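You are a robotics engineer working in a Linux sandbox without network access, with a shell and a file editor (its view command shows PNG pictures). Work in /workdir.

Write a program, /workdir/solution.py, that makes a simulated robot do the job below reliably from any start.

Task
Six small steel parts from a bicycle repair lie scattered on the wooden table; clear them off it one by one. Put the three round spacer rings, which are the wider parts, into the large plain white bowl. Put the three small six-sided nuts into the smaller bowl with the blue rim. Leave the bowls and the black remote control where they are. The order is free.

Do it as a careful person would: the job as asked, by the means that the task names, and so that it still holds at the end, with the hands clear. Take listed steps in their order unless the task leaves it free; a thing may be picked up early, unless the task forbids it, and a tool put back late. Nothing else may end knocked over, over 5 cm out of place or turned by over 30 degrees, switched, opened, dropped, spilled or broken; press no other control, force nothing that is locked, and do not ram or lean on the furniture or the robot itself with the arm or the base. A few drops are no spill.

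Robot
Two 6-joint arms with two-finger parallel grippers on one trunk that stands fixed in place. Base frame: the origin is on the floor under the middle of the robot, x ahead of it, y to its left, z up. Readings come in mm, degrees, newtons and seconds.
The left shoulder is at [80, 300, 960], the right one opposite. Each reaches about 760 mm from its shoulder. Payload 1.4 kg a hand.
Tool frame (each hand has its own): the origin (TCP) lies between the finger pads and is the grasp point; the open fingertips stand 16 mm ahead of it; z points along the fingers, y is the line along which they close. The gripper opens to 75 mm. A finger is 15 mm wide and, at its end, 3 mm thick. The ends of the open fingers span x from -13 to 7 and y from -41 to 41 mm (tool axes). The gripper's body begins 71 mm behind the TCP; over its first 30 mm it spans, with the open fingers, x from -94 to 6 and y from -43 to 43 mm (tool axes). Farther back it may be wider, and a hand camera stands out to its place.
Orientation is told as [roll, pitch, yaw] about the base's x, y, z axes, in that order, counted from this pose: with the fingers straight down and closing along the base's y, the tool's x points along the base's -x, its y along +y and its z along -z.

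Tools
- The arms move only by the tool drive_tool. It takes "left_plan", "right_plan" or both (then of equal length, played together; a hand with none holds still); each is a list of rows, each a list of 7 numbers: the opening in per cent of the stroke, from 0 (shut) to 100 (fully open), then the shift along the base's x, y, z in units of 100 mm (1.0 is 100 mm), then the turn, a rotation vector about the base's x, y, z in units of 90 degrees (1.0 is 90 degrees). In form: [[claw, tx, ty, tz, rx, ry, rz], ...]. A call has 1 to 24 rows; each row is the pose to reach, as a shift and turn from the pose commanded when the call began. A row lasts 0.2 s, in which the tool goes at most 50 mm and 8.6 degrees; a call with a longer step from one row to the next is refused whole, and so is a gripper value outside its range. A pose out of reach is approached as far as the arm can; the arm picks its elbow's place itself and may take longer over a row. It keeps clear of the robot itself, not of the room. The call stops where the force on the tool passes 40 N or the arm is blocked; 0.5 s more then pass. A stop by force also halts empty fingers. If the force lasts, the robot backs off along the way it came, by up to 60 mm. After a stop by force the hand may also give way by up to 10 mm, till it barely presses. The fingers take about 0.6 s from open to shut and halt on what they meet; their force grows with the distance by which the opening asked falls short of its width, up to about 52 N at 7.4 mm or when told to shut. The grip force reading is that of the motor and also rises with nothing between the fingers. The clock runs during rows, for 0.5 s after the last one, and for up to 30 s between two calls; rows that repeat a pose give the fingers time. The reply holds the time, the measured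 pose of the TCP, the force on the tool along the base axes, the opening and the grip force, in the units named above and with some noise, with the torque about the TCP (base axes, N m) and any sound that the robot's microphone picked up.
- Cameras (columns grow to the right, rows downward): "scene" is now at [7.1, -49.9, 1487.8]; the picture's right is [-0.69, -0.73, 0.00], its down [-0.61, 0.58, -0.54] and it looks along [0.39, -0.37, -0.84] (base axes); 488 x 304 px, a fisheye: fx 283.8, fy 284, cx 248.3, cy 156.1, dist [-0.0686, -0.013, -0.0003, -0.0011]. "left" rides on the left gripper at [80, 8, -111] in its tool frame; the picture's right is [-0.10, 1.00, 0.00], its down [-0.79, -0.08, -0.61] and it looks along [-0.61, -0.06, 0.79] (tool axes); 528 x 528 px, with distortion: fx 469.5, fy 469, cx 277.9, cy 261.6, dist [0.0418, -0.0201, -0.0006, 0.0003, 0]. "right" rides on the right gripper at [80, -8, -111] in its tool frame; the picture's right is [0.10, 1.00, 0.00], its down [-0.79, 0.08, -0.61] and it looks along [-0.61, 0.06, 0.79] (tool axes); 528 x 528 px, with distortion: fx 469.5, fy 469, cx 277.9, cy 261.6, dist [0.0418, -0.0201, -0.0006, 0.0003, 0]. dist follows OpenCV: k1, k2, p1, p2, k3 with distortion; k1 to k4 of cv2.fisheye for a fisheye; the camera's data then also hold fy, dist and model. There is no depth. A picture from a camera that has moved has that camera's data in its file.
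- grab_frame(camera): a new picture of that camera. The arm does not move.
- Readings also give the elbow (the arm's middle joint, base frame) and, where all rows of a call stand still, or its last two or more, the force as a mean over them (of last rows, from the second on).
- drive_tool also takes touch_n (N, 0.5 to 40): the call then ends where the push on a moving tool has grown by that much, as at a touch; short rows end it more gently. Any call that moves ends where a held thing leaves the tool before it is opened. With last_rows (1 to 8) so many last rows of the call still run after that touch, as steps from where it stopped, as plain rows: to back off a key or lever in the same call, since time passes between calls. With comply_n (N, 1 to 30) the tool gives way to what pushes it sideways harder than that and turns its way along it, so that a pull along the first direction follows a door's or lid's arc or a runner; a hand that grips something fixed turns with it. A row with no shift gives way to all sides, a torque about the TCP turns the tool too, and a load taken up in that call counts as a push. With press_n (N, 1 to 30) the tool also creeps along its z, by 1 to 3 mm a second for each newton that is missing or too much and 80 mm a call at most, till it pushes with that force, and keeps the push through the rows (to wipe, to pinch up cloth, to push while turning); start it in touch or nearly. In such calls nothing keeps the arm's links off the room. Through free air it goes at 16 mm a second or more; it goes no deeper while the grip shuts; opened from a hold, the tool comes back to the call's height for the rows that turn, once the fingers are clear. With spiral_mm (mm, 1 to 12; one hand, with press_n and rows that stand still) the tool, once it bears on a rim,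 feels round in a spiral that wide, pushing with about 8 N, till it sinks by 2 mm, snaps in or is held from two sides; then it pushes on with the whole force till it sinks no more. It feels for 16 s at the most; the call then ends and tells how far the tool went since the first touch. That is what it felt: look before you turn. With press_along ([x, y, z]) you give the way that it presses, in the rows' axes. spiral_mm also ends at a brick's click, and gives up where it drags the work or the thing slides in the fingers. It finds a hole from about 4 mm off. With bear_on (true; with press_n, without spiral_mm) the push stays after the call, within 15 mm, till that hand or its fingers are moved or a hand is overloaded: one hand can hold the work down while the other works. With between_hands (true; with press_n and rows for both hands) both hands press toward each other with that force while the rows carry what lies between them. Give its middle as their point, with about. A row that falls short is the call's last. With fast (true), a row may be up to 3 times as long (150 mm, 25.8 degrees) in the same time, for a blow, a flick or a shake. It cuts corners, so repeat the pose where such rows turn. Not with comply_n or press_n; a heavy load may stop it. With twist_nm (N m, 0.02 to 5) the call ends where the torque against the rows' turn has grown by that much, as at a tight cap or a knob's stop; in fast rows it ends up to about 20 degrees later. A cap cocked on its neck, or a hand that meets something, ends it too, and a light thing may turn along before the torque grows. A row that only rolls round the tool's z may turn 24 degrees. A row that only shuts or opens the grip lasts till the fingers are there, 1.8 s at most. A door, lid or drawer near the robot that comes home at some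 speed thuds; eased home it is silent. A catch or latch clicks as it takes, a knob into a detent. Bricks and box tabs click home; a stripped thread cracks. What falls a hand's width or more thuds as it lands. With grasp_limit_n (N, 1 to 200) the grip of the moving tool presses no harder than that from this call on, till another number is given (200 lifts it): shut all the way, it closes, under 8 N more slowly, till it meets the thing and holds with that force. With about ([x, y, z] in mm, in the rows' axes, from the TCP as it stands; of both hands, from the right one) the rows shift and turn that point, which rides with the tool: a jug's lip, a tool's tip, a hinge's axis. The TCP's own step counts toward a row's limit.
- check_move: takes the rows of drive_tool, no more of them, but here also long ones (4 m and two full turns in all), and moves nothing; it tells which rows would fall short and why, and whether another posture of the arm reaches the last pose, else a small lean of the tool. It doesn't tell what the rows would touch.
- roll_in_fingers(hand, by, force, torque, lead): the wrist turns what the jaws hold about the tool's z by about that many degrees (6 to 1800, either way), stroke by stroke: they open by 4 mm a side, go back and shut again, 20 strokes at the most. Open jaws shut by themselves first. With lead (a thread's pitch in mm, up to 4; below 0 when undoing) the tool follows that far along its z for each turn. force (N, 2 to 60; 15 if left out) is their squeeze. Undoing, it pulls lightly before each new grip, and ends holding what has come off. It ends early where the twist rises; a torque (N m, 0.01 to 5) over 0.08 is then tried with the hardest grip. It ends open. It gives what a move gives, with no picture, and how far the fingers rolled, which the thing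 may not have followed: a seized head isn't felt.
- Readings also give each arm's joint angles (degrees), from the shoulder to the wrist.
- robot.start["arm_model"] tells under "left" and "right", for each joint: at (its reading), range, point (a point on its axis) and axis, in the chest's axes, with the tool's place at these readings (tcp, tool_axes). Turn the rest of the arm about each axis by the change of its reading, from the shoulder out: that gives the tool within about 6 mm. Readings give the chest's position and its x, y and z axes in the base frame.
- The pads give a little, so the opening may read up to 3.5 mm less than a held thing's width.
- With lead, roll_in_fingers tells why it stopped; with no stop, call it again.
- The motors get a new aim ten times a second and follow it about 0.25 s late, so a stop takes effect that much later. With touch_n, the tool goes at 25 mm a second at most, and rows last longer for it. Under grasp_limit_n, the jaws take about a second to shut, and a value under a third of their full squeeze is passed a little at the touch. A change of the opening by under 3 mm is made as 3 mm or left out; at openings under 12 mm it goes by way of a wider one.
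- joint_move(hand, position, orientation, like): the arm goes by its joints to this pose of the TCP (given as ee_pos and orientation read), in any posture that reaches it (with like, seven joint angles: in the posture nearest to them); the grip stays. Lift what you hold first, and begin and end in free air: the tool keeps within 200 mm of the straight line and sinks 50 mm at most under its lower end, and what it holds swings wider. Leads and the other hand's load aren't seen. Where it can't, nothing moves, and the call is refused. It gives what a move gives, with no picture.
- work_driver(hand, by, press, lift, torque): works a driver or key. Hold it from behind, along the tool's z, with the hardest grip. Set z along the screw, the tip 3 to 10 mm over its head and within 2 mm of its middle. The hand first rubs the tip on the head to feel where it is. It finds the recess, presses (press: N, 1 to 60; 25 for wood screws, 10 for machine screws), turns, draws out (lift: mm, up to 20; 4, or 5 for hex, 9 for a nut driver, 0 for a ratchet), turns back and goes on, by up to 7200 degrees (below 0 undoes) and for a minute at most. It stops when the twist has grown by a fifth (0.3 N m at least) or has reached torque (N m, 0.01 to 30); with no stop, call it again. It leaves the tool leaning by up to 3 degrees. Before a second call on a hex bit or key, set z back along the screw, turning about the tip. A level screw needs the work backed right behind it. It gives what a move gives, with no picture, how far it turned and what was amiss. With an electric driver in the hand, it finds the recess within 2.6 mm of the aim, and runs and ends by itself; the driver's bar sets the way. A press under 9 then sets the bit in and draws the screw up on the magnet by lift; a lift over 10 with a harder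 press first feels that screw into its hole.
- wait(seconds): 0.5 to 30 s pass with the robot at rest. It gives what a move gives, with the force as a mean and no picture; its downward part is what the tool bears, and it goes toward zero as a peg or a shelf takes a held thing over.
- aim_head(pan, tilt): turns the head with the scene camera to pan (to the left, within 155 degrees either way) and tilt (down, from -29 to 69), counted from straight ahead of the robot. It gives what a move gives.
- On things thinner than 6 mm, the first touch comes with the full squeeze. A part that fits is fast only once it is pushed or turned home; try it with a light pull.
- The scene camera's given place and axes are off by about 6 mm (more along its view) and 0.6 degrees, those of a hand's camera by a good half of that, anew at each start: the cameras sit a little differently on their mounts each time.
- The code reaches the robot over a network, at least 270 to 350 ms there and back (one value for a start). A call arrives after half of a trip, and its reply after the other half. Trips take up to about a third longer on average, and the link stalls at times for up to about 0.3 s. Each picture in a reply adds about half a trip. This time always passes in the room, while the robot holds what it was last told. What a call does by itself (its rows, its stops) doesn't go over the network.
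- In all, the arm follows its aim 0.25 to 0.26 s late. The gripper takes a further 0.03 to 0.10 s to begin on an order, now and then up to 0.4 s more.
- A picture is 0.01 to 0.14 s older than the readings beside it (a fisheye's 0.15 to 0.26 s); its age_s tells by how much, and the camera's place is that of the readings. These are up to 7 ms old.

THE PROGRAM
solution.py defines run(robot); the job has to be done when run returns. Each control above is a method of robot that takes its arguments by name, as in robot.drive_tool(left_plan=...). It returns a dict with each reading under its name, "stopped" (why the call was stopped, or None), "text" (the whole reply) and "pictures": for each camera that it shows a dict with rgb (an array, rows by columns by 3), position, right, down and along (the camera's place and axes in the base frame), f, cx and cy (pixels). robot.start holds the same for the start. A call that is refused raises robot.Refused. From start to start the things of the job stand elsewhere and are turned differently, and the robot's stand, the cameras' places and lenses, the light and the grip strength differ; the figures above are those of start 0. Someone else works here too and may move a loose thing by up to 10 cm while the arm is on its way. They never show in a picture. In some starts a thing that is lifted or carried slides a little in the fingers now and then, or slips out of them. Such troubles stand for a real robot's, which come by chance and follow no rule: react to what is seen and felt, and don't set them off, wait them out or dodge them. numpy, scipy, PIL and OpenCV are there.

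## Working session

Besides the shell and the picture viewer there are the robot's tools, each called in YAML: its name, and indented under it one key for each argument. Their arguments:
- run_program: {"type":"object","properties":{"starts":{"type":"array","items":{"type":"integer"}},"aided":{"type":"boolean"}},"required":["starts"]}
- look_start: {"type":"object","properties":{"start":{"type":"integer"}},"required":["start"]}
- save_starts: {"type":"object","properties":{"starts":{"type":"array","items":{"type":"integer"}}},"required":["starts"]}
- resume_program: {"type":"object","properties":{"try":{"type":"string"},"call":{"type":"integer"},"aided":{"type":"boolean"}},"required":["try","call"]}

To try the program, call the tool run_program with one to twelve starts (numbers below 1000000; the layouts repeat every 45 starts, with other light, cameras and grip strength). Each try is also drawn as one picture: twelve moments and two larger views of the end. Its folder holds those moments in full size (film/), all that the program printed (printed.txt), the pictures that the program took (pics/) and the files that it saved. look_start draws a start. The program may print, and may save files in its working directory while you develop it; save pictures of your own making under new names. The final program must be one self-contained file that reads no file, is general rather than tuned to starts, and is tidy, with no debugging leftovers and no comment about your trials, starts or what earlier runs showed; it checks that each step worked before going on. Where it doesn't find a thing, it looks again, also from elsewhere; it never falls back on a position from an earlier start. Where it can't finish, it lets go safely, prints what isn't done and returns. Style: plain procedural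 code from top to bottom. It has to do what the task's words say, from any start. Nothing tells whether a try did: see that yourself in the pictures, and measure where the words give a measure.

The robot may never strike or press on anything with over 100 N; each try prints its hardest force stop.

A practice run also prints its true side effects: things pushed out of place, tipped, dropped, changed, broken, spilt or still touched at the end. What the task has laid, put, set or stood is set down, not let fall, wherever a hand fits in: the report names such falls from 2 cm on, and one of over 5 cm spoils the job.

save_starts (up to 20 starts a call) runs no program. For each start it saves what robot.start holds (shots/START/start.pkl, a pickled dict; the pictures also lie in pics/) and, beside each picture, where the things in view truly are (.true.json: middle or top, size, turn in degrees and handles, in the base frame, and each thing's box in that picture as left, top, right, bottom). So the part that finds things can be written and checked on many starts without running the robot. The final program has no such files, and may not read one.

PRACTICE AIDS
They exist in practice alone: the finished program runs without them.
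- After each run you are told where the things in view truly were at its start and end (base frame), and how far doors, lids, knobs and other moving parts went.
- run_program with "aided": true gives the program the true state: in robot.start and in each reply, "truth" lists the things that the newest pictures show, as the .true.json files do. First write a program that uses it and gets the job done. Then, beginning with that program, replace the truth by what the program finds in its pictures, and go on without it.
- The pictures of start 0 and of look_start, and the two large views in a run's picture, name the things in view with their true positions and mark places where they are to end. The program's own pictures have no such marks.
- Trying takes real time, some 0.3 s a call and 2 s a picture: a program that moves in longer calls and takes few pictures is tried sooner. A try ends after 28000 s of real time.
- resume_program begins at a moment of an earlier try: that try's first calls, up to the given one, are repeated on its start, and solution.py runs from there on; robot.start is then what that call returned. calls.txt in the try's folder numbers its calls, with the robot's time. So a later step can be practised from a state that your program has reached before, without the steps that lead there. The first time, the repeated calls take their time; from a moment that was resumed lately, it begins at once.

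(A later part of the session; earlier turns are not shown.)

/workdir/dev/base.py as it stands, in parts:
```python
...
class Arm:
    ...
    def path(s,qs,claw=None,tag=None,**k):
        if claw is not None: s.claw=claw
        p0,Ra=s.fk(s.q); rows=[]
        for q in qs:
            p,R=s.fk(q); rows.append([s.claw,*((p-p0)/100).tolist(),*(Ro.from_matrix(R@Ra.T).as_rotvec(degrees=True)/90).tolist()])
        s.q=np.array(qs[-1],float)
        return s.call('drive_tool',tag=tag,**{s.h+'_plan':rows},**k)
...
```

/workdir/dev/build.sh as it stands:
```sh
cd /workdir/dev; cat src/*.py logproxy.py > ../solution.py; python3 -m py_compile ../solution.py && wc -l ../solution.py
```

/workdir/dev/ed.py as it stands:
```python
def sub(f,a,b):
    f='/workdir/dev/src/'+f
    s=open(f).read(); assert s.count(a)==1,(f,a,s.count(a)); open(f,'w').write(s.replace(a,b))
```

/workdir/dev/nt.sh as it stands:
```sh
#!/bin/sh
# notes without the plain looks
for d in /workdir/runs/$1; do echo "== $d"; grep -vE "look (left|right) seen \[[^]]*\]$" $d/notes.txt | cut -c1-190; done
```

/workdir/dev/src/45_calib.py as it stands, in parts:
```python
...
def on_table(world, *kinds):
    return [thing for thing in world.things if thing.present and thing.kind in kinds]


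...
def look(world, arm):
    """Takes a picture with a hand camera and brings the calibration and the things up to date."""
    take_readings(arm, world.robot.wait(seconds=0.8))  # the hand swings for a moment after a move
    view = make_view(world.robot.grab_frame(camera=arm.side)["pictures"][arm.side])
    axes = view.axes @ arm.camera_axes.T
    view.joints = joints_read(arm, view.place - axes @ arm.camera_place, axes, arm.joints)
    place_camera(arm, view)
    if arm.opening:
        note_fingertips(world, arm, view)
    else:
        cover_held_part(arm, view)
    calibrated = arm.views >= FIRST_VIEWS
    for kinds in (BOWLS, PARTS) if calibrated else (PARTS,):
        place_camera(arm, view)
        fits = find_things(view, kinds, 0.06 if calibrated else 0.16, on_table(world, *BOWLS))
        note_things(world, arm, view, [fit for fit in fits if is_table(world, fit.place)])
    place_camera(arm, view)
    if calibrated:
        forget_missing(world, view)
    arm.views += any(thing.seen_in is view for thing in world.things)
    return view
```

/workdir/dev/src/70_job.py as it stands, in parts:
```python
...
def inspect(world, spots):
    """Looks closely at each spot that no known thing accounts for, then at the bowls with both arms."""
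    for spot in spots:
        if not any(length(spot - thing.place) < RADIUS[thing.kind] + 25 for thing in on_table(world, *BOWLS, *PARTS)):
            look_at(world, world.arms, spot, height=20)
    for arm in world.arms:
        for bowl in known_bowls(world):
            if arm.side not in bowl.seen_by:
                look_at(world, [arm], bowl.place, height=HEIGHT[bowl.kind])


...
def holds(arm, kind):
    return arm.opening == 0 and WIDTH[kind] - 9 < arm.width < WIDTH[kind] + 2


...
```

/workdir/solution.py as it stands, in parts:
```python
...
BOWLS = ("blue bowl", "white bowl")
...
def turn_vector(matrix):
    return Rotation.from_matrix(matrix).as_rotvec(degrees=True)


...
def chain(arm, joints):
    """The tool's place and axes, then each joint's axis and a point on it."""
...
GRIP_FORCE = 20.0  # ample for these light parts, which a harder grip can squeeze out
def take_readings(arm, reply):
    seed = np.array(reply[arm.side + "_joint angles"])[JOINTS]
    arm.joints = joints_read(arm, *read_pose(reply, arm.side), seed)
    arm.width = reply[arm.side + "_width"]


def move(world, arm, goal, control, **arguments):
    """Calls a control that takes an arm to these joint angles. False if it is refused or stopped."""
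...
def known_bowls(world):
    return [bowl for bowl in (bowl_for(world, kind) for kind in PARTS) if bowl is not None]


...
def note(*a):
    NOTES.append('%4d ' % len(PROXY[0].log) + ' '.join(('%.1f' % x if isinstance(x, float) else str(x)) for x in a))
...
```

run_program:
  starts: [135,136,137,139,140,144,146,148,151,155,158,159]

```text
start 135: the program ran to its end; ended at 421 s after 213 calls; force stops 0; side effects: none; picture: runs/014_start135/film.png
truly, at the start (base frame, mm): stem spacer middle [458.0, 4.0, 765.0], turned 144.0 degrees; cereal bowl middle [608.0, -57.0, 796.0], turned -115.0 degrees; stem spacer middle [411.0, -120.0, 765.0], turned 38.0 degrees; stem spacer middle [574.0, -218.0, 765.0], turned -35.0 degrees; axle nut middle [520.0, -226.0, 764.0], turned -85.0 degrees; prep bowl middle [718.0, -260.0, 786.0], turned 22.0 degrees; axle nut middle [581.0, -307.0, 764.0], turned -122.0 degrees
truly, at the end (base frame, mm): stem spacer middle [595.0, -40.0, 777.0], turned 101.0 degrees; cereal bowl middle [608.0, -57.0, 796.0], turned -115.0 degrees; stem spacer middle [626.0, -55.0, 772.0], turned 28.0 degrees; stem spacer middle [599.0, -76.0, 772.0], turned -43.0 degrees; axle nut middle [739.0, -256.0, 779.0], turned -85.0 degrees; prep bowl middle [718.0, -260.0, 786.0], turned 24.0 degrees
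truly, parts that move: remote power button slides from 0 (shut) to 4 (open) mm: -0 at the start, -0 to -0 on the way, -0 at the end; remote channel button slides from 0 (shut) to 4 (open) mm: -0 at the start, -0 to -0 on the way, -0 at the end
The rings are in the white bowl.
The nuts are in the blue bowl.

start 136: the program ran to its end; ended at 383 s after 196 calls; force stops 0; side effects: none; picture: runs/014_start136/film.png
truly, at the start (base frame, mm): stem spacer middle [498.0, 211.0, 765.0], turned -26.0 degrees; cereal bowl middle [673.0, 3.0, 796.0], turned -74.0 degrees; stem spacer middle [510.0, -80.0, 765.0], turned 74.0 degrees; stem spacer middle [429.0, -181.0, 765.0], turned -81.0 degrees; prep bowl middle [570.0, -233.0, 786.0], turned 0.0 degrees; axle nut middle [485.0, -142.0, 764.0], turned -7.0 degrees
truly, at the end (base frame, mm): stem spacer middle [678.0, 15.0, 777.0], turned -42.0 degrees; cereal bowl middle [673.0, 3.0, 796.0], turned -74.0 degrees; stem spacer middle [684.0, -14.0, 772.0], turned -64.0 degrees; axle nut middle [568.0, -249.0, 775.0], turned 177.0 degrees; prep bowl middle [570.0, -233.0, 786.0], turned 0.0 degrees; axle nut middle [581.0, -235.0, 771.0], turned -17.0 degrees; axle nut middle [558.0, -227.0, 771.0], turned -60.0 degrees
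truly, parts that move: remote channel button slides from 0 (shut) to 4 (open) mm: -0 at the start, -0 to -0 on the way, -0 at the end; remote power button slides from 0 (shut) to 4 (open) mm: -0 at the start, -0 to -0 on the way, -0 at the end
The rings are in the white bowl.
The nuts are in the blue bowl.

start 137: the program ran to its end; ended at 365 s after 185 calls; force stops 0; side effects: none; picture: runs/014_start137/film.png
truly, at the start (base frame, mm): stem spacer middle [470.0, 382.0, 765.0], turned -123.0 degrees; cereal bowl middle [582.0, 203.0, 796.0], turned -58.0 degrees; stem spacer middle [365.0, 322.0, 765.0], turned -137.0 degrees; stem spacer middle [388.0, 139.0, 765.0], turned 120.0 degrees; axle nut middle [553.0, -78.0, 764.0], turned -99.0 degrees; prep bowl middle [583.0, 19.0, 786.0], turned -93.0 degrees; axle nut middle [445.0, -1.0, 764.0], turned -155.0 degrees; axle nut middle [541.0, -187.0, 764.0], turned 65.0 degrees
truly, at the end (base frame, mm): stem spacer middle [566.0, 187.0, 778.0], turned -144.0 degrees; cereal bowl middle [582.0, 203.0, 796.0], turned -58.0 degrees; stem spacer middle [594.0, 203.0, 772.0], turned -152.0 degrees; stem spacer middle [565.0, 215.0, 772.0], turned 136.0 degrees; prep bowl middle [583.0, 19.0, 786.0], turned -93.0 degrees
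truly, parts that move: remote power button slides from 0 (shut) to 4 (open) mm: -0 at the start, -0 to -0 on the way, -0 at the end; remote channel button slides from 0 (shut) to 4 (open) mm: -0 at the start, -0 to -0 on the way, -0 at the end
The rings are in the white bowl.
The nuts are in the blue bowl.

start 139: the program ran to its end; ended at 369 s after 180 calls; force stops 0; side effects: none; picture: runs/014_start139/film.png
truly, at the start (base frame, mm): stem spacer middle [445.0, 349.0, 765.0], turned 153.0 degrees; cereal bowl middle [601.0, 224.0, 796.0], turned 158.0 degrees; stem spacer middle [441.0, 224.0, 765.0], turned 177.0 degrees; stem spacer middle [450.0, 135.0, 765.0], turned -136.0 degrees; axle nut middle [659.0, -85.0, 764.0], turned -67.0 degrees; prep bowl middle [609.0, 38.0, 786.0], turned -107.0 degrees; axle nut middle [473.0, -38.0, 764.0], turned 66.0 degrees; axle nut middle [608.0, -103.0, 764.0], turned 101.0 degrees
truly, at the end (base frame, mm): stem spacer middle [584.0, 238.0, 772.0], turned 122.0 degrees; cereal bowl middle [601.0, 224.0, 796.0], turned 158.0 degrees; stem spacer middle [615.0, 221.0, 772.0], turned 177.0 degrees; stem spacer middle [584.0, 209.0, 777.0], turned -124.0 degrees; axle nut middle [608.0, 38.0, 779.0], turned -55.0 degrees; prep bowl middle [609.0, 38.0, 786.0], turned -107.0 degrees; axle nut middle [618.0, 55.0, 777.0], turned 152.0 degrees
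truly, parts that move: remote channel button slides from 0 (shut) to 4 (open) mm: -0 at the start, -0 to -0 on the way, -0 at the end; remote power button slides from 0 (shut) to 4 (open) mm: -0 at the start, -0 to -0 on the way, -0 at the end
The rings are in the white bowl.
The nuts are in the blue bowl.

start 140: the program ran to its end; ended at 375 s after 191 calls; force stops 0; side effects: stem spacer was let fall 3 cm into its place; stem spacer was let fall 2 cm into its place; picture: runs/014_start140/film.png
truly, at the start (base frame, mm): stem spacer middle [652.0, 143.0, 765.0], turned -151.0 degrees; cereal bowl middle [705.0, -43.0, 796.0], turned -52.0 degrees; stem spacer middle [555.0, -114.0, 765.0], turned 40.0 degrees; stem spacer middle [476.0, -65.0, 765.0], turned -128.0 degrees; axle nut middle [558.0, -372.0, 764.0], turned -86.0 degrees; prep bowl middle [673.0, -273.0, 786.0], turned 24.0 degrees; axle nut middle [494.0, -282.0, 764.0], turned -138.0 degrees; axle nut middle [535.0, -266.0, 764.0], turned 30.0 degrees
truly, at the end (base frame, mm): stem spacer middle [686.0, -50.0, 782.0], turned -154.0 degrees; cereal bowl middle [704.0, -43.0, 796.0], turned -51.0 degrees; stem spacer middle [722.0, -36.0, 772.0], turned -90.0 degrees; axle nut middle [678.0, -273.0, 779.0], turned -85.0 degrees; prep bowl middle [673.0, -273.0, 786.0], turned 24.0 degrees
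truly, parts that move: remote channel button slides from 0 (shut) to 4 (open) mm: -0 at the start, -0 to -0 on the way, -0 at the end; remote power button slides from 0 (shut) to 4 (open) mm: -0 at the start, -0 to -0 on the way, -0 at the end
The rings are in the white bowl.
The nuts are in the blue bowl.

start 144: the program ran to its end; ended at 503 s after 259 calls; force stops 0; side effects: none; picture: runs/014_start144/film.png
truly, at the start (base frame, mm): stem spacer middle [438.0, 197.0, 765.0], turned 105.0 degrees; cereal bowl middle [673.0, 107.0, 796.0], turned 3.0 degrees; stem spacer middle [540.0, 46.0, 765.0], turned 142.0 degrees; stem spacer middle [408.0, -95.0, 765.0], turned 91.0 degrees; axle nut middle [651.0, -243.0, 764.0], turned 140.0 degrees; prep bowl middle [708.0, -61.0, 786.0], turned -86.0 degrees; axle nut middle [525.0, -33.0, 764.0], turned -56.0 degrees; axle nut middle [495.0, -362.0, 764.0], turned 72.0 degrees
truly, at the end (base frame, mm): stem spacer middle [669.0, 115.0, 779.0], turned 100.0 degrees; cereal bowl middle [673.0, 107.0, 796.0], turned 3.0 degrees; stem spacer middle [653.0, 124.0, 780.0], turned 175.0 degrees; stem spacer middle [688.0, 104.0, 772.0], turned 113.0 degrees; prep bowl middle [708.0, -61.0, 786.0], turned -86.0 degrees; axle nut middle [714.0, -60.0, 779.0], turned -70.0 degrees
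truly, parts that move: remote channel button slides from 0 (shut) to 4 (open) mm: -0 at the start, -0 to -0 on the way, -0 at the end; remote power button slides from 0 (shut) to 4 (open) mm: -0 at the start, -0 to -0 on the way, -0 at the end
The rings are in the white bowl.
The nuts are in the blue bowl.

start 146: the program ran to its end; ended at 385 s after 189 calls; force stops 0; side effects: none; picture: runs/014_start146/film.png
truly, at the start (base frame, mm): stem spacer middle [610.0, 177.0, 765.0], turned -59.0 degrees; cereal bowl middle [707.0, -30.0, 796.0], turned 31.0 degrees; stem spacer middle [479.0, -113.0, 765.0], turned 96.0 degrees; stem spacer middle [470.0, -180.0, 765.0], turned -84.0 degrees; axle nut middle [466.0, -315.0, 764.0], turned 98.0 degrees; prep bowl middle [745.0, -246.0, 786.0], turned 38.0 degrees; axle nut middle [540.0, -96.0, 764.0], turned -138.0 degrees; axle nut middle [480.0, -383.0, 764.0], turned -119.0 degrees
truly, at the end (base frame, mm): stem spacer middle [688.0, -30.0, 772.0], turned -74.0 degrees; cereal bowl middle [705.0, -30.0, 796.0], turned 33.0 degrees; stem spacer middle [730.0, -32.0, 782.0], turned 74.0 degrees; stem spacer middle [722.0, -34.0, 772.0], turned -116.0 degrees; prep bowl middle [745.0, -247.0, 786.0], turned 36.0 degrees
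truly, parts that move: remote channel button slides from 0 (shut) to 4 (open) mm: -0 at the start, -0 to -0 on the way, -0 at the end; remote power button slides from 0 (shut) to 4 (open) mm: -0 at the start, -0 to -0 on the way, -0 at the end
The rings are in the white bowl.
The nuts are in the blue bowl.

start 148: the program ran to its end; ended at 389 s after 193 calls; force stops 0; side effects: none; picture: runs/014_start148/film.png
truly, at the start (base frame, mm): stem spacer middle [553.0, 300.0, 765.0], turned -130.0 degrees; cereal bowl middle [691.0, 162.0, 796.0], turned -78.0 degrees; stem spacer middle [514.0, 162.0, 765.0], turned -129.0 degrees; stem spacer middle [545.0, 89.0, 765.0], turned 92.0 degrees; axle nut middle [502.0, -130.0, 764.0], turned 65.0 degrees; prep bowl middle [649.0, -53.0, 786.0], turned -51.0 degrees; axle nut middle [431.0, -63.0, 764.0], turned 75.0 degrees
truly, at the end (base frame, mm): stem spacer middle [664.0, 154.0, 781.0], turned -123.0 degrees; cereal bowl middle [690.0, 162.0, 796.0], turned -75.0 degrees; stem spacer middle [708.0, 172.0, 772.0], turned -117.0 degrees; stem spacer middle [680.0, 160.0, 777.0], turned 121.0 degrees; prep bowl middle [649.0, -53.0, 786.0], turned -51.0 degrees
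truly, parts that move: remote channel button slides from 0 (shut) to 4 (open) mm: -0 at the start, -0 to -0 on the way, -0 at the end; remote power button slides from 0 (shut) to 4 (open) mm: -0 at the start, -0 to -0 on the way, -0 at the end
The rings are in the white bowl.
The nuts are in the blue bowl.

start 151: the program ran to its end; ended at 395 s after 191 calls; force stops 0; side effects: stem spacer was let fall 2 cm into its place; picture: runs/014_start151/film.png
truly, at the start (base frame, mm): stem spacer middle [617.0, 162.0, 765.0], turned 25.0 degrees; cereal bowl middle [677.0, 40.0, 796.0], turned -175.0 degrees; stem spacer middle [487.0, 56.0, 765.0], turned -90.0 degrees; stem spacer middle [467.0, -12.0, 765.0], turned -99.0 degrees; axle nut middle [633.0, -296.0, 764.0], turned 84.0 degrees; prep bowl middle [708.0, -194.0, 786.0], turned 50.0 degrees; axle nut middle [463.0, -223.0, 764.0], turned 62.0 degrees
truly, at the end (base frame, mm): stem spacer middle [671.0, 43.0, 782.0], turned 38.0 degrees; cereal bowl middle [677.0, 40.0, 796.0], turned -176.0 degrees; stem spacer middle [667.0, 51.0, 772.0], turned -80.0 degrees; stem spacer middle [688.0, 26.0, 772.0], turned -101.0 degrees; prep bowl middle [707.0, -194.0, 786.0], turned 51.0 degrees
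truly, parts that move: remote power button slides from 0 (shut) to 4 (open) mm: -0 at the start, -0 to -0 on the way, -0 at the end; remote channel button slides from 0 (shut) to 4 (open) mm: -0 at the start, -0 to -0 on the way, -0 at the end
The rings are in the white bowl.
The nuts are in the blue bowl.

start 155: the program ran to its end; ended at 404 s after 203 calls; force stops 0; side effects: none; picture: runs/014_start155/film.png
truly, at the start (base frame, mm): stem spacer middle [574.0, 78.0, 765.0], turned -64.0 degrees; cereal bowl middle [616.0, -66.0, 796.0], turned 95.0 degrees; stem spacer middle [415.0, 41.0, 765.0], turned -139.0 degrees; stem spacer middle [417.0, -238.0, 765.0], turned 38.0 degrees; axle nut middle [597.0, -348.0, 764.0], turned 76.0 degrees; prep bowl middle [549.0, -244.0, 786.0], turned 141.0 degrees; axle nut middle [452.0, -335.0, 764.0], turned 7.0 degrees; axle nut middle [515.0, -420.0, 764.0], turned -158.0 degrees
truly, at the end (base frame, mm): stem spacer middle [615.0, -87.0, 777.0], turned -116.0 degrees; cereal bowl middle [616.0, -66.0, 796.0], turned 95.0 degrees; stem spacer middle [633.0, -65.0, 772.0], turned -158.0 degrees; stem spacer middle [603.0, -39.0, 782.0], turned 23.0 degrees; axle nut middle [547.0, -258.0, 775.0], turned 89.0 degrees; prep bowl middle [549.0, -244.0, 786.0], turned 141.0 degrees; axle nut middle [559.0, -245.0, 771.0], turned 32.0 degrees; axle nut middle [539.0, -234.0, 771.0], turned -143.0 degrees
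truly, parts that move: remote power button slides from 0 (shut) to 4 (open) mm: -0 at the start, -0 to -0 on the way, -0 at the end; remote channel button slides from 0 (shut) to 4 (open) mm: -0 at the start, -0 to -0 on the way, -0 at the end
The rings are in the white bowl.
The nuts are in the blue bowl.

start 158: the program ran to its end; ended at 353 s after 178 calls; force stops 0; side effects: none; picture: runs/014_start158/film.png
truly, at the start (base frame, mm): stem spacer middle [432.0, 251.0, 765.0], turned -26.0 degrees; cereal bowl middle [675.0, 101.0, 796.0], turned 24.0 degrees; stem spacer middle [461.0, 107.0, 765.0], turned -65.0 degrees; stem spacer middle [499.0, 31.0, 765.0], turned 7.0 degrees; axle nut middle [501.0, -279.0, 764.0], turned -59.0 degrees; prep bowl middle [568.0, -87.0, 786.0], turned -74.0 degrees; axle nut middle [451.0, -162.0, 764.0], turned -156.0 degrees; axle nut middle [397.0, -165.0, 764.0], turned 114.0 degrees
truly, at the end (base frame, mm): stem spacer middle [693.0, 97.0, 772.0], turned -31.0 degrees; cereal bowl middle [675.0, 101.0, 796.0], turned 24.0 degrees; stem spacer middle [666.0, 96.0, 777.0], turned -91.0 degrees; stem spacer middle [670.0, 75.0, 782.0], turned 17.0 degrees; prep bowl middle [568.0, -87.0, 786.0], turned -74.0 degrees
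truly, parts that move: remote power button slides from 0 (shut) to 4 (open) mm: -0 at the start, -0 to -0 on the way, -0 at the end; remote channel button slides from 0 (shut) to 4 (open) mm: -0 at the start, -0 to -0 on the way, -0 at the end
The rings are in the white bowl.
The nuts are in the blue bowl.

start 159: the program ran to its end; ended at 399 s after 206 calls; force stops 0; side effects: none; picture: runs/014_start159/film.png
truly, at the start (base frame, mm): stem spacer middle [612.0, 227.0, 765.0], turned -57.0 degrees; cereal bowl middle [653.0, 78.0, 796.0], turned 65.0 degrees; stem spacer middle [421.0, 20.0, 765.0], turned 46.0 degrees; stem spacer middle [446.0, -73.0, 765.0], turned 165.0 degrees; axle nut middle [594.0, -218.0, 764.0], turned -133.0 degrees; prep bowl middle [660.0, -123.0, 786.0], turned 24.0 degrees; axle nut middle [406.0, -203.0, 764.0], turned -1.0 degrees
truly, at the end (base frame, mm): stem spacer middle [652.0, 60.0, 779.0], turned -79.0 degrees; cereal bowl middle [653.0, 78.0, 796.0], turned 65.0 degrees; stem spacer middle [666.0, 77.0, 772.0], turned 62.0 degrees; stem spacer middle [634.0, 86.0, 777.0], turned -153.0 degrees; axle nut middle [660.0, -125.0, 779.0], turned -131.0 degrees; prep bowl middle [660.0, -123.0, 786.0], turned 24.0 degrees
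truly, parts that move: remote power button slides from 0 (shut) to 4 (open) mm: -0 at the start, -0 to -0 on the way, -0 at the end; remote channel button slides from 0 (shut) to 4 (open) mm: -0 at the start, -0 to -0 on the way, -0 at the end
The rings are in the white bowl.
The nuts are in the blue bowl.
```

```bash
cd /workdir; for d in runs/014_*; do echo "== $d"; grep -E "FAILED|STOPPED|REFUSED|SWEEP|NO ARM|GONE|cpu" $d/notes.txt | cut -c1-170; done
```

```text
== runs/014_start135
  17 look left seen ['r5'] NEW r5 [462.2 -15.2] GONE r0
  23 look left seen ['r5', 'r6'] NEW r6 [ 393.1 -122.4] GONE r1
 154 look right seen [] GONE r5
 154 pick right ring 5 [452.9   7.9] FAILED present False width 58.8 elbow 51.1
 213 cpu 76.6
== runs/014_start136
 196 cpu 66.3
== runs/014_start137
  43 look left seen ['n0', 'n1', 'b5', 'n7'] GONE n2
 185 cpu 67.2
== runs/014_start139
  52 look left seen ['n0', 'n1', 'b6'] GONE n8
 180 cpu 65.6
== runs/014_start140
  31 look right seen ['w9', 'r10'] NEW w9 [714.2 -39.3] NEW r10 [656.  144.5] GONE r8
  42 look right seen ['n0', 'n1', 'n2', 'r3', 'b11'] GONE r5 GONE n6 GONE n7
 191 cpu 74.7
== runs/014_start144
  17 look left seen ['r4', 'r5'] NEW r4 [443.5 191.2] NEW r5 [559.   41.2] GONE r2 GONE r3
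  37 SWEEP
  84 look left seen ['n1', 'r5', 'b9', 'w10'] NEW w10 [675.6 114.6] GONE n6
 117 look right seen [] GONE n1
 117 pick right nut 1 [526.6 -29. ] FAILED present False width 47.9 elbow 53.7
 259 cpu 90.3
== runs/014_start146
 189 cpu 70.2
== runs/014_start148
  17 look left seen ['r4', 'r5', 'n6'] NEW r4 [513.4 166.4] NEW r5 [541.9  93.3] NEW n6 [424.2 -55.3] GONE r0
  41 look right seen ['n1', 'r2', 'n3'] GONE r5 GONE n6
 193 cpu 73.9
== runs/014_start151
  44 look right seen ['n0', 'n1', 'b8'] GONE n6
 191 cpu 68.6
== runs/014_start155
  41 look right seen ['r0', 'n1', 'n2', 'b7'] GONE r3
 119 look right seen [] GONE r4
 119 pick right ring 4 [419.2  39.6] FAILED present False width 58.4 elbow 55.3
 203 cpu 71.6
== runs/014_start158
 178 cpu 67.4
== runs/014_start159
  44 look right seen ['n0', 'n1', 'n2', 'b8'] GONE n5
 206 cpu 71.6
```

```bash
cd /workdir; ls runs/014_start144/film; python3 - <<'EOF'
from PIL import Image
import glob
f=sorted(glob.glob('/workdir/runs/014_start144/film/*'))
for x in f: print(x, Image.open(x).size)
EOF
```

```text
00_0s.png
01_25s.png
02_49s.png
03_79s.png
04_106s.png
05_135s.png
06_175s.png
07_219s.png
08_276s.png
09_365s.png
10_450s.png
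11_503s.png
/workdir/runs/014_start144/film/00_0s.png (640, 400)
/workdir/runs/014_start144/film/01_25s.png (640, 400)
/workdir/runs/014_start144/film/02_49s.png (640, 400)
/workdir/runs/014_start144/film/03_79s.png (640, 400)
/workdir/runs/014_start144/film/04_106s.png (640, 400)
/workdir/runs/014_start144/film/05_135s.png (640, 400)
/workdir/runs/014_start144/film/06_175s.png (640, 400)
/workdir/runs/014_start144/film/07_219s.png (640, 400)
/workdir/runs/014_start144/film/08_276s.png (640, 400)
/workdir/runs/014_start144/film/09_365s.png (640, 400)
/workdir/runs/014_start144/film/10_450s.png (640, 400)
/workdir/runs/014_start144/film/11_503s.png (640, 400)
```

```bash
cd /workdir; cat dev/lib.py | head -60; cat > dev/t_end.py <<'EOF'
import sys,glob
from PIL import Image, ImageDraw
ds=sorted(glob.glob('/workdir/runs/'+sys.argv[1]))
W,H=480,220
sheet=Image.new('RGB',(W*3,H*((len(ds)+2)//3)))
for i,d in enumerate(ds):
    im=Image.open(sorted(glob.glob(d+'/film/*'))[-1]).convert('RGB').crop((140,80,500,245)).resize((W,H),Image.LANCZOS)
    ImageDraw.Draw(im).text((4,4),d.split('/')[-1],fill=(255,0,255))
    sheet.paste(im,((i%3)*W,(i//3)*H))
sheet.save('/workdir/view/end.png')
EOF
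python3 dev/t_end.py "014_*"; sh dev/nt.sh "014_start144" | cut -c1-170 | head -40
```

```text
import glob,pickle,json,sys,os,time
exec(compile(''.join(open(f).read() for f in sorted(glob.glob('/workdir/dev/src/*.py'))),'/tmp/all.py','exec'))
open('/tmp/all.py','w').write(''.join(open(f).read() for f in sorted(glob.glob('/workdir/dev/src/*.py'))))
np.set_printoptions(precision=1,suppress=True,linewidth=200)
NAME={'stem spacer':'ring','axle nut':'nut','cereal bowl':'white bowl','prep bowl':'blue bowl','television remote':'remote'}
def logs(pat):
    for d in sorted(glob.glob('/workdir/runs/'+pat)):
        if os.path.exists(d+'/log.pkl'):
            st,L=pickle.load(open(d+'/log.pkl','rb')); yield d.split('/')[-1],st,L
def frames(L,cam=None):
    for i,e in enumerate(L):
        if e['name']=='grab_frame' and 'r' in e:
            for c,p in e['r']['pictures'].items():
                if cam is None or (cam=='hand' and c!='scene') or c==cam: yield i,c,p,e
def sheet(imgs,cols,path,scale=1):
    h=max(i.shape[0] for i in imgs); w=max(i.shape[1] for i in imgs)
    rows=(len(imgs)+cols-1)//cols; S=np.zeros((rows*h,cols*w,3),np.uint8)
    for k,i in enumerate(imgs): S[k//cols*h:k//cols*h+i.shape[0],k%cols*w:k%cols*w+i.shape[1]]=i
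    if scale!=1: S=cv2.resize(S,None,fx=scale,fy=scale,interpolation=cv2.INTER_AREA)
    cv2.imwrite('/workdir/view/'+path,S[...,::-1])
def label(img,t):
    img=np.ascontiguousarray(img).copy(); cv2.putText(img,str(t),(4,16),0,.55,(255,0,255),2); return img
COL={'ring':(0,200,0),'nut':(255,0,0),'white bowl':(0,200,255),'blue bowl':(255,0,255)}
def draw(img,v,f,text=True,k=1):
    px=project(v,at_height(f.place+f.size*outline(f.kind,f.yaw,36),TABLE+HEIGHT[f.kind]))*k+(k-1)/2
    cv2.polylines(img,[np.round(np.clip(px,-2000,2000)*16).astype(np.int32)],True,COL[f.kind],1,cv2.LINE_AA,4)
    if text:
        c=np.clip(px.mean(0),10,500*k)+[12,{'ring':-8,'nut':14}.get(f.kind,0)]
        cv2.putText(img,'%.2f/%.2f'%(f.score,f.size),tuple(c.astype(int)),0,.5,COL[f.kind],2)
== /workdir/runs/014_start144
   4 overview [[396.0, -92.0], [450.0, 212.0], [494.0, -356.0], [522.0, -24.0], [530.0, 50.0], [618.0, 108.0], [654.0, -236.0], [690.0, -52.0]]
   7 look right seen ['r0', 'n1'] NEW r0 [ 418.1 -101.6] NEW n1 [539.9 -40.4]
  10 look right seen ['r0', 'r2', 'r3'] NEW r2 [541.2  49.7] NEW r3 [441.1 206.1]
  17 look left seen ['r4', 'r5'] NEW r4 [443.5 191.2] NEW r5 [559.   41.2] GONE r2 GONE r3
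  23 look left seen ['r4', 'n6'] NEW n6 [643.2 121.7]
  27 look right seen ['n7'] NEW n7 [ 497.1 -350.9]
  30 look right seen ['n8'] NEW n8 [ 652.8 -233.5]
  33 look right seen ['b9'] NEW b9 [711.6 -51.2]
  37 SWEEP
  84 look left seen ['n1', 'r5', 'b9', 'w10'] NEW w10 [675.6 114.6] GONE n6
  99 pick right nut 7 [ 497.6 -358.9] OK present True width 20.9 elbow 81.2 cost 2.7 open 46.0 head -18 tilt 10
 105   settle missing [-0.5  0.5 -1.8] width 20.9
 107 release OK 37.0 head 20 tilt 58 [712.1 -61.2 804.3]
 117 look right seen [] GONE n1
 117 pick right nut 1 [526.6 -29. ] FAILED present False width 47.9 elbow 53.7
 121 overview [[396.0, -92.0], [450.0, 212.0], [528.0, 50.0], [618.0, 110.0], [652.0, -236.0], [690.0, -54.0]]
 135 pick right nut 8 [ 654.2 -238.2] OK present True width 20.9 elbow 57.5 cost 13.5 open 46.0 head -9 tilt 35
 141   settle missing [-0.9  0.2 -2. ] width 20.9
 143 release OK 35.8 head 20 tilt 56 [702.2 -60.2 805.6]
 171 pick left ring 0 [411.1 -92.6] OK present True width 30.8 elbow 51.2 cost 1.5 open 58.0 head -48 tilt 15
 177   settle missing [0.8 0.9 1.2] width 30.8
 179 release OK 22.9 head -17 tilt 44 [679.  118.5 792.2]
 186 look left seen ['r4', 'n11'] NEW n11 [493.4  50.7]
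 196 pick left ring 4 [436.7 203. ] OK present True width 28.8 elbow 100.5 cost 1.0 open 58.0 head -15 tilt 10
 202   settle missing [ 0.1 -0.4  2.1] width 28.8
 204 release OK 33.1 head -17 tilt 40 [666.1 117.2 802.4]
 222 pick right nut 11 [492.7  51.6] OK present True width 20.9 elbow 58.7 cost 7.4 open 46.0 head 39 tilt 25
 228   settle missing [ 0.3 -0.3  1. ] width 20.9
 230 release OK 36.6 head 20 tilt 56 [701.5 -60.5 805.6]
 247 pick left ring 5 [540.8  52.1] OK present True width 28.8 elbow 55.9 cost 5.9 open 58.0 head -42 tilt 20
 254   settle missing [ 0.2 -0.7 -0.8] width 28.8
 256 release OK 30.9 head -17 tilt 40 [664.6 118.2 801.1]
 259 overview [[618.0, 108.0], [692.0, -52.0], [696.0, 130.0]]
 259 cpu 90.3
```

View /workdir/view/end.png

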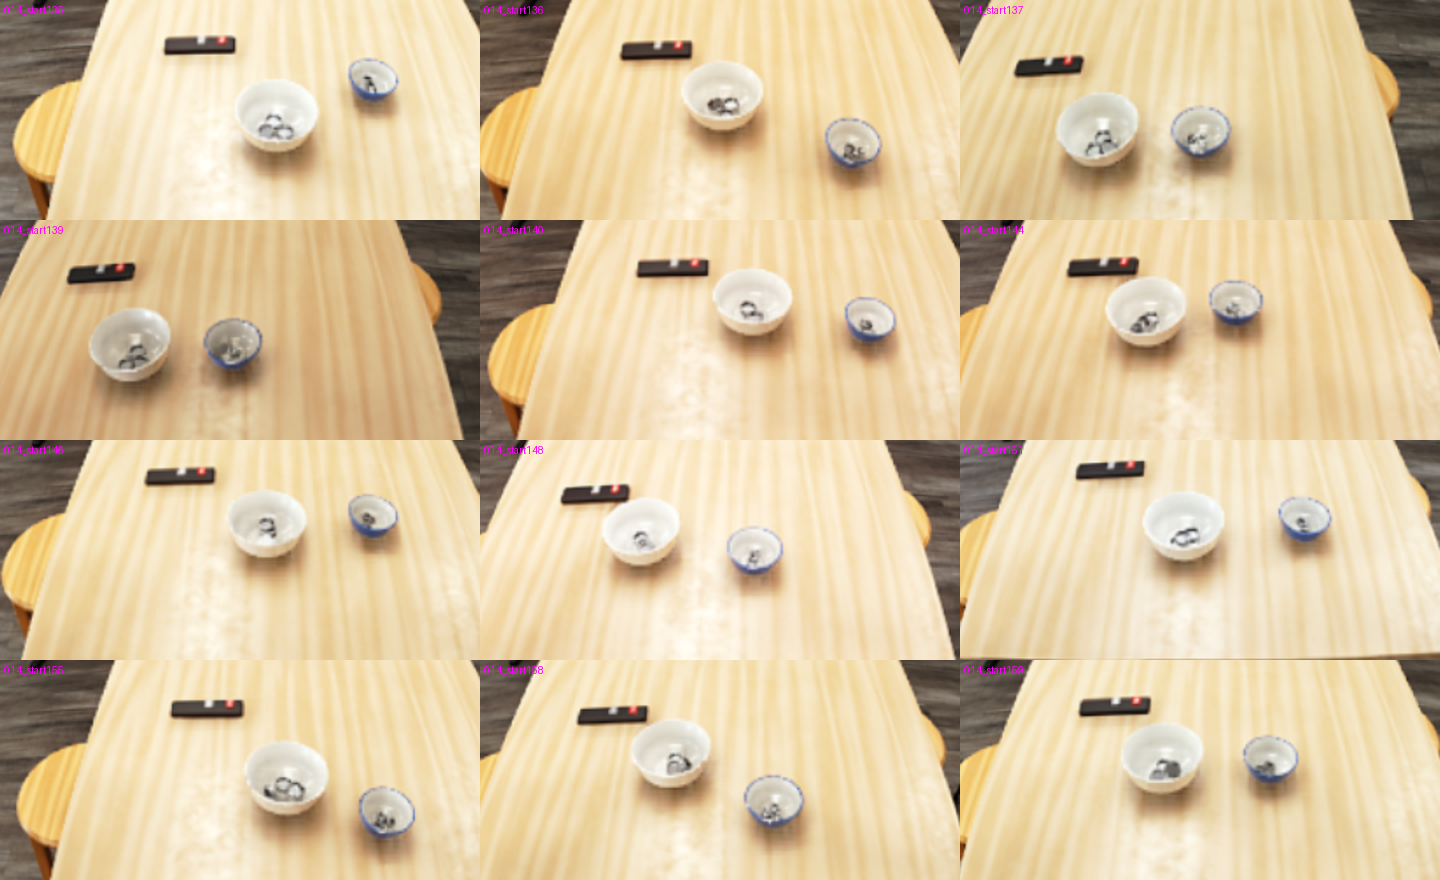

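```bash
cd /workdir; python3 - <<'EOF'
import sys; sys.path.insert(0,'/workdir/dev')
from ed import sub
sub('70_job.py','''    """Looks closely at each spot that no known thing accounts for, then at the bowls with both arms."""''','''    """Looks closely at each spot that no known thing accounts for, then at and around the bowls with both arms."""''')
sub('70_job.py','''            if arm.side not in bowl.seen_by:
''','''            if world.delivered or arm.side not in bowl.seen_by:
''')
sub('45_calib.py','0.06 if calibrated else 0.16, on_table(world, *BOWLS))','0.06 if calibrated else 0.16, known_bowls(world))')
EOF
cat > dev/inject.py <<'EOF'

# forced drops, to practise the recovery
DROPS = {}
_carry = carry
def carry(world, arm, kind, grasp, goal):
    if world.__dict__.setdefault('seed', None) is None:
        world.seed = np.random.default_rng(int(abs(world.robot.start['right_joint angles'][0] * 1000 + world.robot.start['pictures']['scene']['position'][0] * 100)))
        world.drops = {'ring': 2, 'nut': 1}
    if world.drops[kind] and holds(arm, kind):
        world.drops[kind] -= 1
        DROPS['share'] = world.seed.uniform(0.15, 0.7)
    return _carry(world, arm, kind, grasp, goal)
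_drive_rows = drive_rows
def drive_rows(world, arm, joints):
    if 'share' in DROPS and len(joints) >= 4:
        k = max(int(DROPS.pop('share') * len(joints)), 1)
        start, start_axes = chain(arm, arm.command)[:2]
        places, axes = chain(arm, joints)[:2]
        claw = np.zeros(len(joints)); claw[k:k + 2] = 70
        rows = np.column_stack([claw, (places - start) / 100, turn_vector(axes @ start_axes.T) / 90])
        note('DROP at', places[k])
        r = move(world, arm, joints[-1], world.robot.drive_tool, grasp_limit_n=GRIP_FORCE, **{arm.side + "_plan": rows.tolist()})
        _drive_rows(world, arm, arm.command[None]); take_readings(arm, world.robot.wait(seconds=1.0))
        return False
    return _drive_rows(world, arm, joints)
EOF
sh dev/build.sh; cat dev/inject.py >> solution.py; python3 -m py_compile solution.py
```

```text
1148 ../solution.py
```

run_program:
  starts: [162,163,165,166,168,169]
  aided: true

```text
start 162: the program ran to its end; ended at 860 s after 486 calls; force stops 0; side effects: none; picture: runs/015_start162/film.png
truly, at the start (base frame, mm): stem spacer middle [294.0, 187.0, 765.0], turned -30.0 degrees; cereal bowl middle [506.0, -18.0, 796.0], turned 96.0 degrees; stem spacer middle [343.0, 31.0, 765.0], turned 79.0 degrees; stem spacer middle [379.0, -101.0, 765.0], turned 86.0 degrees; axle nut middle [388.0, -230.0, 764.0], turned 125.0 degrees; prep bowl middle [510.0, -208.0, 786.0], turned 127.0 degrees; axle nut middle [295.0, -135.0, 764.0], turned 126.0 degrees; axle nut middle [264.0, -278.0, 764.0], turned -31.0 degrees
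truly, at the end (base frame, mm): stem spacer middle [485.0, -8.0, 778.0], turned -81.0 degrees; cereal bowl middle [506.0, -18.0, 796.0], turned 96.0 degrees; stem spacer middle [503.0, -37.0, 778.0], turned 25.0 degrees; axle nut middle [498.0, -197.0, 771.0], turned 102.0 degrees; prep bowl middle [510.0, -208.0, 786.0], turned 127.0 degrees; axle nut middle [501.0, -220.0, 775.0], turned 106.0 degrees; axle nut middle [518.0, -208.0, 771.0], turned -19.0 degrees
truly, parts that move: remote power button slides from 0 (shut) to 4 (open) mm: -0 at the start, -0 to -0 on the way, -0 at the end; remote channel button slides from 0 (shut) to 4 (open) mm: -0 at the start, -0 to -0 on the way, -0 at the end
solution.py:348: RuntimeWarning: invalid value encountered in log
  sound = fit.score > least.score and fit.share > least.share and abs(np.log(fit.size)) < slack + 0.07
The rings are in the white bowl.
The nuts are in the blue bowl.

start 163: the program ran to its end; ended at 610 s after 315 calls; force stops 0; side effects: none; picture: runs/015_start163/film.png
truly, at the start (base frame, mm): stem spacer middle [640.0, 278.0, 765.0], turned 178.0 degrees; cereal bowl middle [675.0, 125.0, 796.0], turned -81.0 degrees; stem spacer middle [423.0, 153.0, 765.0], turned 175.0 degrees; stem spacer middle [403.0, 31.0, 765.0], turned -38.0 degrees; axle nut middle [460.0, -135.0, 764.0], turned -62.0 degrees; prep bowl middle [678.0, -90.0, 786.0], turned 123.0 degrees; axle nut middle [440.0, -21.0, 764.0], turned -118.0 degrees; axle nut middle [416.0, -90.0, 764.0], turned 20.0 degrees
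truly, at the end (base frame, mm): stem spacer middle [682.0, 125.0, 782.0], turned 167.0 degrees; cereal bowl middle [675.0, 125.0, 796.0], turned -81.0 degrees; prep bowl middle [678.0, -90.0, 786.0], turned 123.0 degrees; axle nut middle [694.0, -83.0, 771.0], turned -123.0 degrees; axle nut middle [680.0, -99.0, 777.0], turned 16.0 degrees
truly, parts that move: remote channel button slides from 0 (shut) to 4 (open) mm: -0 at the start, -0 to -0 on the way, -0 at the end; remote power button slides from 0 (shut) to 4 (open) mm: -0 at the start, -0 to -0 on the way, -0 at the end
The rings are in the white bowl.
The nuts are in the blue bowl.

start 165: the program ran to its end; ended at 581 s after 305 calls; force stops 0; side effects: none; picture: runs/015_start165/film.png
truly, at the start (base frame, mm): stem spacer middle [430.0, -41.0, 765.0], turned -24.0 degrees; cereal bowl middle [602.0, -82.0, 796.0], turned -179.0 degrees; stem spacer middle [465.0, -215.0, 765.0], turned -162.0 degrees; stem spacer middle [410.0, -331.0, 765.0], turned 174.0 degrees; prep bowl middle [642.0, -322.0, 786.0], turned -160.0 degrees; axle nut middle [428.0, -274.0, 764.0], turned -32.0 degrees; axle nut middle [437.0, -411.0, 764.0], turned -83.0 degrees
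truly, at the end (base frame, mm): stem spacer middle [588.0, -67.0, 772.0], turned -6.0 degrees; cereal bowl middle [602.0, -82.0, 796.0], turned -179.0 degrees; stem spacer middle [591.0, -99.0, 772.0], turned -156.0 degrees; stem spacer middle [618.0, -82.0, 772.0], turned -160.0 degrees; prep bowl middle [642.0, -322.0, 786.0], turned -160.0 degrees
truly, parts that move: remote power button slides from 0 (shut) to 4 (open) mm: -0 at the start, -0 to -0 on the way, -0 at the end; remote channel button slides from 0 (shut) to 4 (open) mm: -0 at the start, -0 to -0 on the way, -0 at the end
The rings are in the white bowl.
The nuts are in the blue bowl.

start 166: the program ran to its end; ended at 629 s after 331 calls; force stops 0; side effects: none; picture: runs/015_start166/film.png
truly, at the start (base frame, mm): stem spacer middle [502.0, 215.0, 765.0], turned 2.0 degrees; cereal bowl middle [685.0, 184.0, 796.0], turned -65.0 degrees; stem spacer middle [525.0, 8.0, 765.0], turned 0.0 degrees; stem spacer middle [424.0, 38.0, 765.0], turned -11.0 degrees; prep bowl middle [726.0, -87.0, 786.0], turned -123.0 degrees; axle nut middle [421.0, -160.0, 764.0], turned 140.0 degrees; axle nut middle [447.0, -104.0, 764.0], turned -141.0 degrees
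truly, at the end (base frame, mm): cereal bowl middle [685.0, 184.0, 796.0], turned -65.0 degrees; stem spacer middle [689.0, 160.0, 779.0], turned -7.0 degrees; axle nut middle [736.0, -90.0, 771.0], turned -99.0 degrees; prep bowl middle [726.0, -87.0, 786.0], turned -123.0 degrees; axle nut middle [736.0, -74.0, 777.0], turned -151.0 degrees
truly, parts that move: remote channel button slides from 0 (shut) to 4 (open) mm: -0 at the start, -0 to -0 on the way, -0 at the end; remote power button slides from 0 (shut) to 4 (open) mm: -0 at the start, -0 to -0 on the way, -0 at the end
The rings are in the white bowl.
The nuts are in the blue bowl.

start 168: the program ran to its end; ended at 588 s after 314 calls; force stops 0; side effects: none; picture: runs/015_start168/film.png
truly, at the start (base frame, mm): stem spacer middle [478.0, 271.0, 765.0], turned 1.0 degrees; cereal bowl middle [704.0, 259.0, 796.0], turned 98.0 degrees; stem spacer middle [479.0, 104.0, 765.0], turned 120.0 degrees; stem spacer middle [499.0, 29.0, 765.0], turned 73.0 degrees; axle nut middle [627.0, -175.0, 764.0], turned -92.0 degrees; prep bowl middle [645.0, -47.0, 786.0], turned -44.0 degrees; axle nut middle [533.0, -20.0, 764.0], turned 4.0 degrees; axle nut middle [455.0, -21.0, 764.0], turned 25.0 degrees
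truly, at the end (base frame, mm): stem spacer middle [715.0, 256.0, 772.0], turned -4.0 degrees; cereal bowl middle [704.0, 259.0, 796.0], turned 98.0 degrees; axle nut middle [649.0, -51.0, 779.0], turned -72.0 degrees; prep bowl middle [645.0, -47.0, 786.0], turned -45.0 degrees; axle nut middle [631.0, -53.0, 771.0], turned -134.0 degrees; axle nut middle [655.0, -40.0, 771.0], turned -35.0 degrees
truly, parts that move: remote power button slides from 0 (shut) to 4 (open) mm: -0 at the start, -0 to -0 on the way, -0 at the end; remote channel button slides from 0 (shut) to 4 (open) mm: -0 at the start, -0 to -0 on the way, -0 at the end
The rings are in the white bowl.
The nuts are in the blue bowl.

start 169: the program ran to its end; ended at 649 s after 331 calls; force stops 0; side effects: none; picture: runs/015_start169/film.png
truly, at the start (base frame, mm): stem spacer middle [622.0, 229.0, 765.0], turned 8.0 degrees; cereal bowl middle [699.0, 65.0, 796.0], turned -84.0 degrees; stem spacer middle [440.0, -4.0, 765.0], turned -145.0 degrees; stem spacer middle [534.0, 79.0, 765.0], turned 82.0 degrees; axle nut middle [647.0, -267.0, 764.0], turned -156.0 degrees; prep bowl middle [680.0, -161.0, 786.0], turned 3.0 degrees; axle nut middle [504.0, -62.0, 764.0], turned -117.0 degrees; axle nut middle [527.0, -273.0, 764.0], turned 57.0 degrees
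truly, at the end (base frame, mm): stem spacer middle [700.0, 66.0, 782.0], turned -12.0 degrees; cereal bowl middle [699.0, 65.0, 796.0], turned -84.0 degrees; prep bowl middle [680.0, -161.0, 786.0], turned 3.0 degrees; axle nut middle [679.0, -167.0, 775.0], turned 177.0 degrees; axle nut middle [696.0, -158.0, 771.0], turned 61.0 degrees
truly, parts that move: remote channel button slides from 0 (shut) to 4 (open) mm: -0 at the start, -0 to -0 on the way, -0 at the end; remote power button slides from 0 (shut) to 4 (open) mm: -0 at the start, -0 to -0 on the way, -0 at the end
The rings are in the white bowl.
The nuts are in the blue bowl.
```

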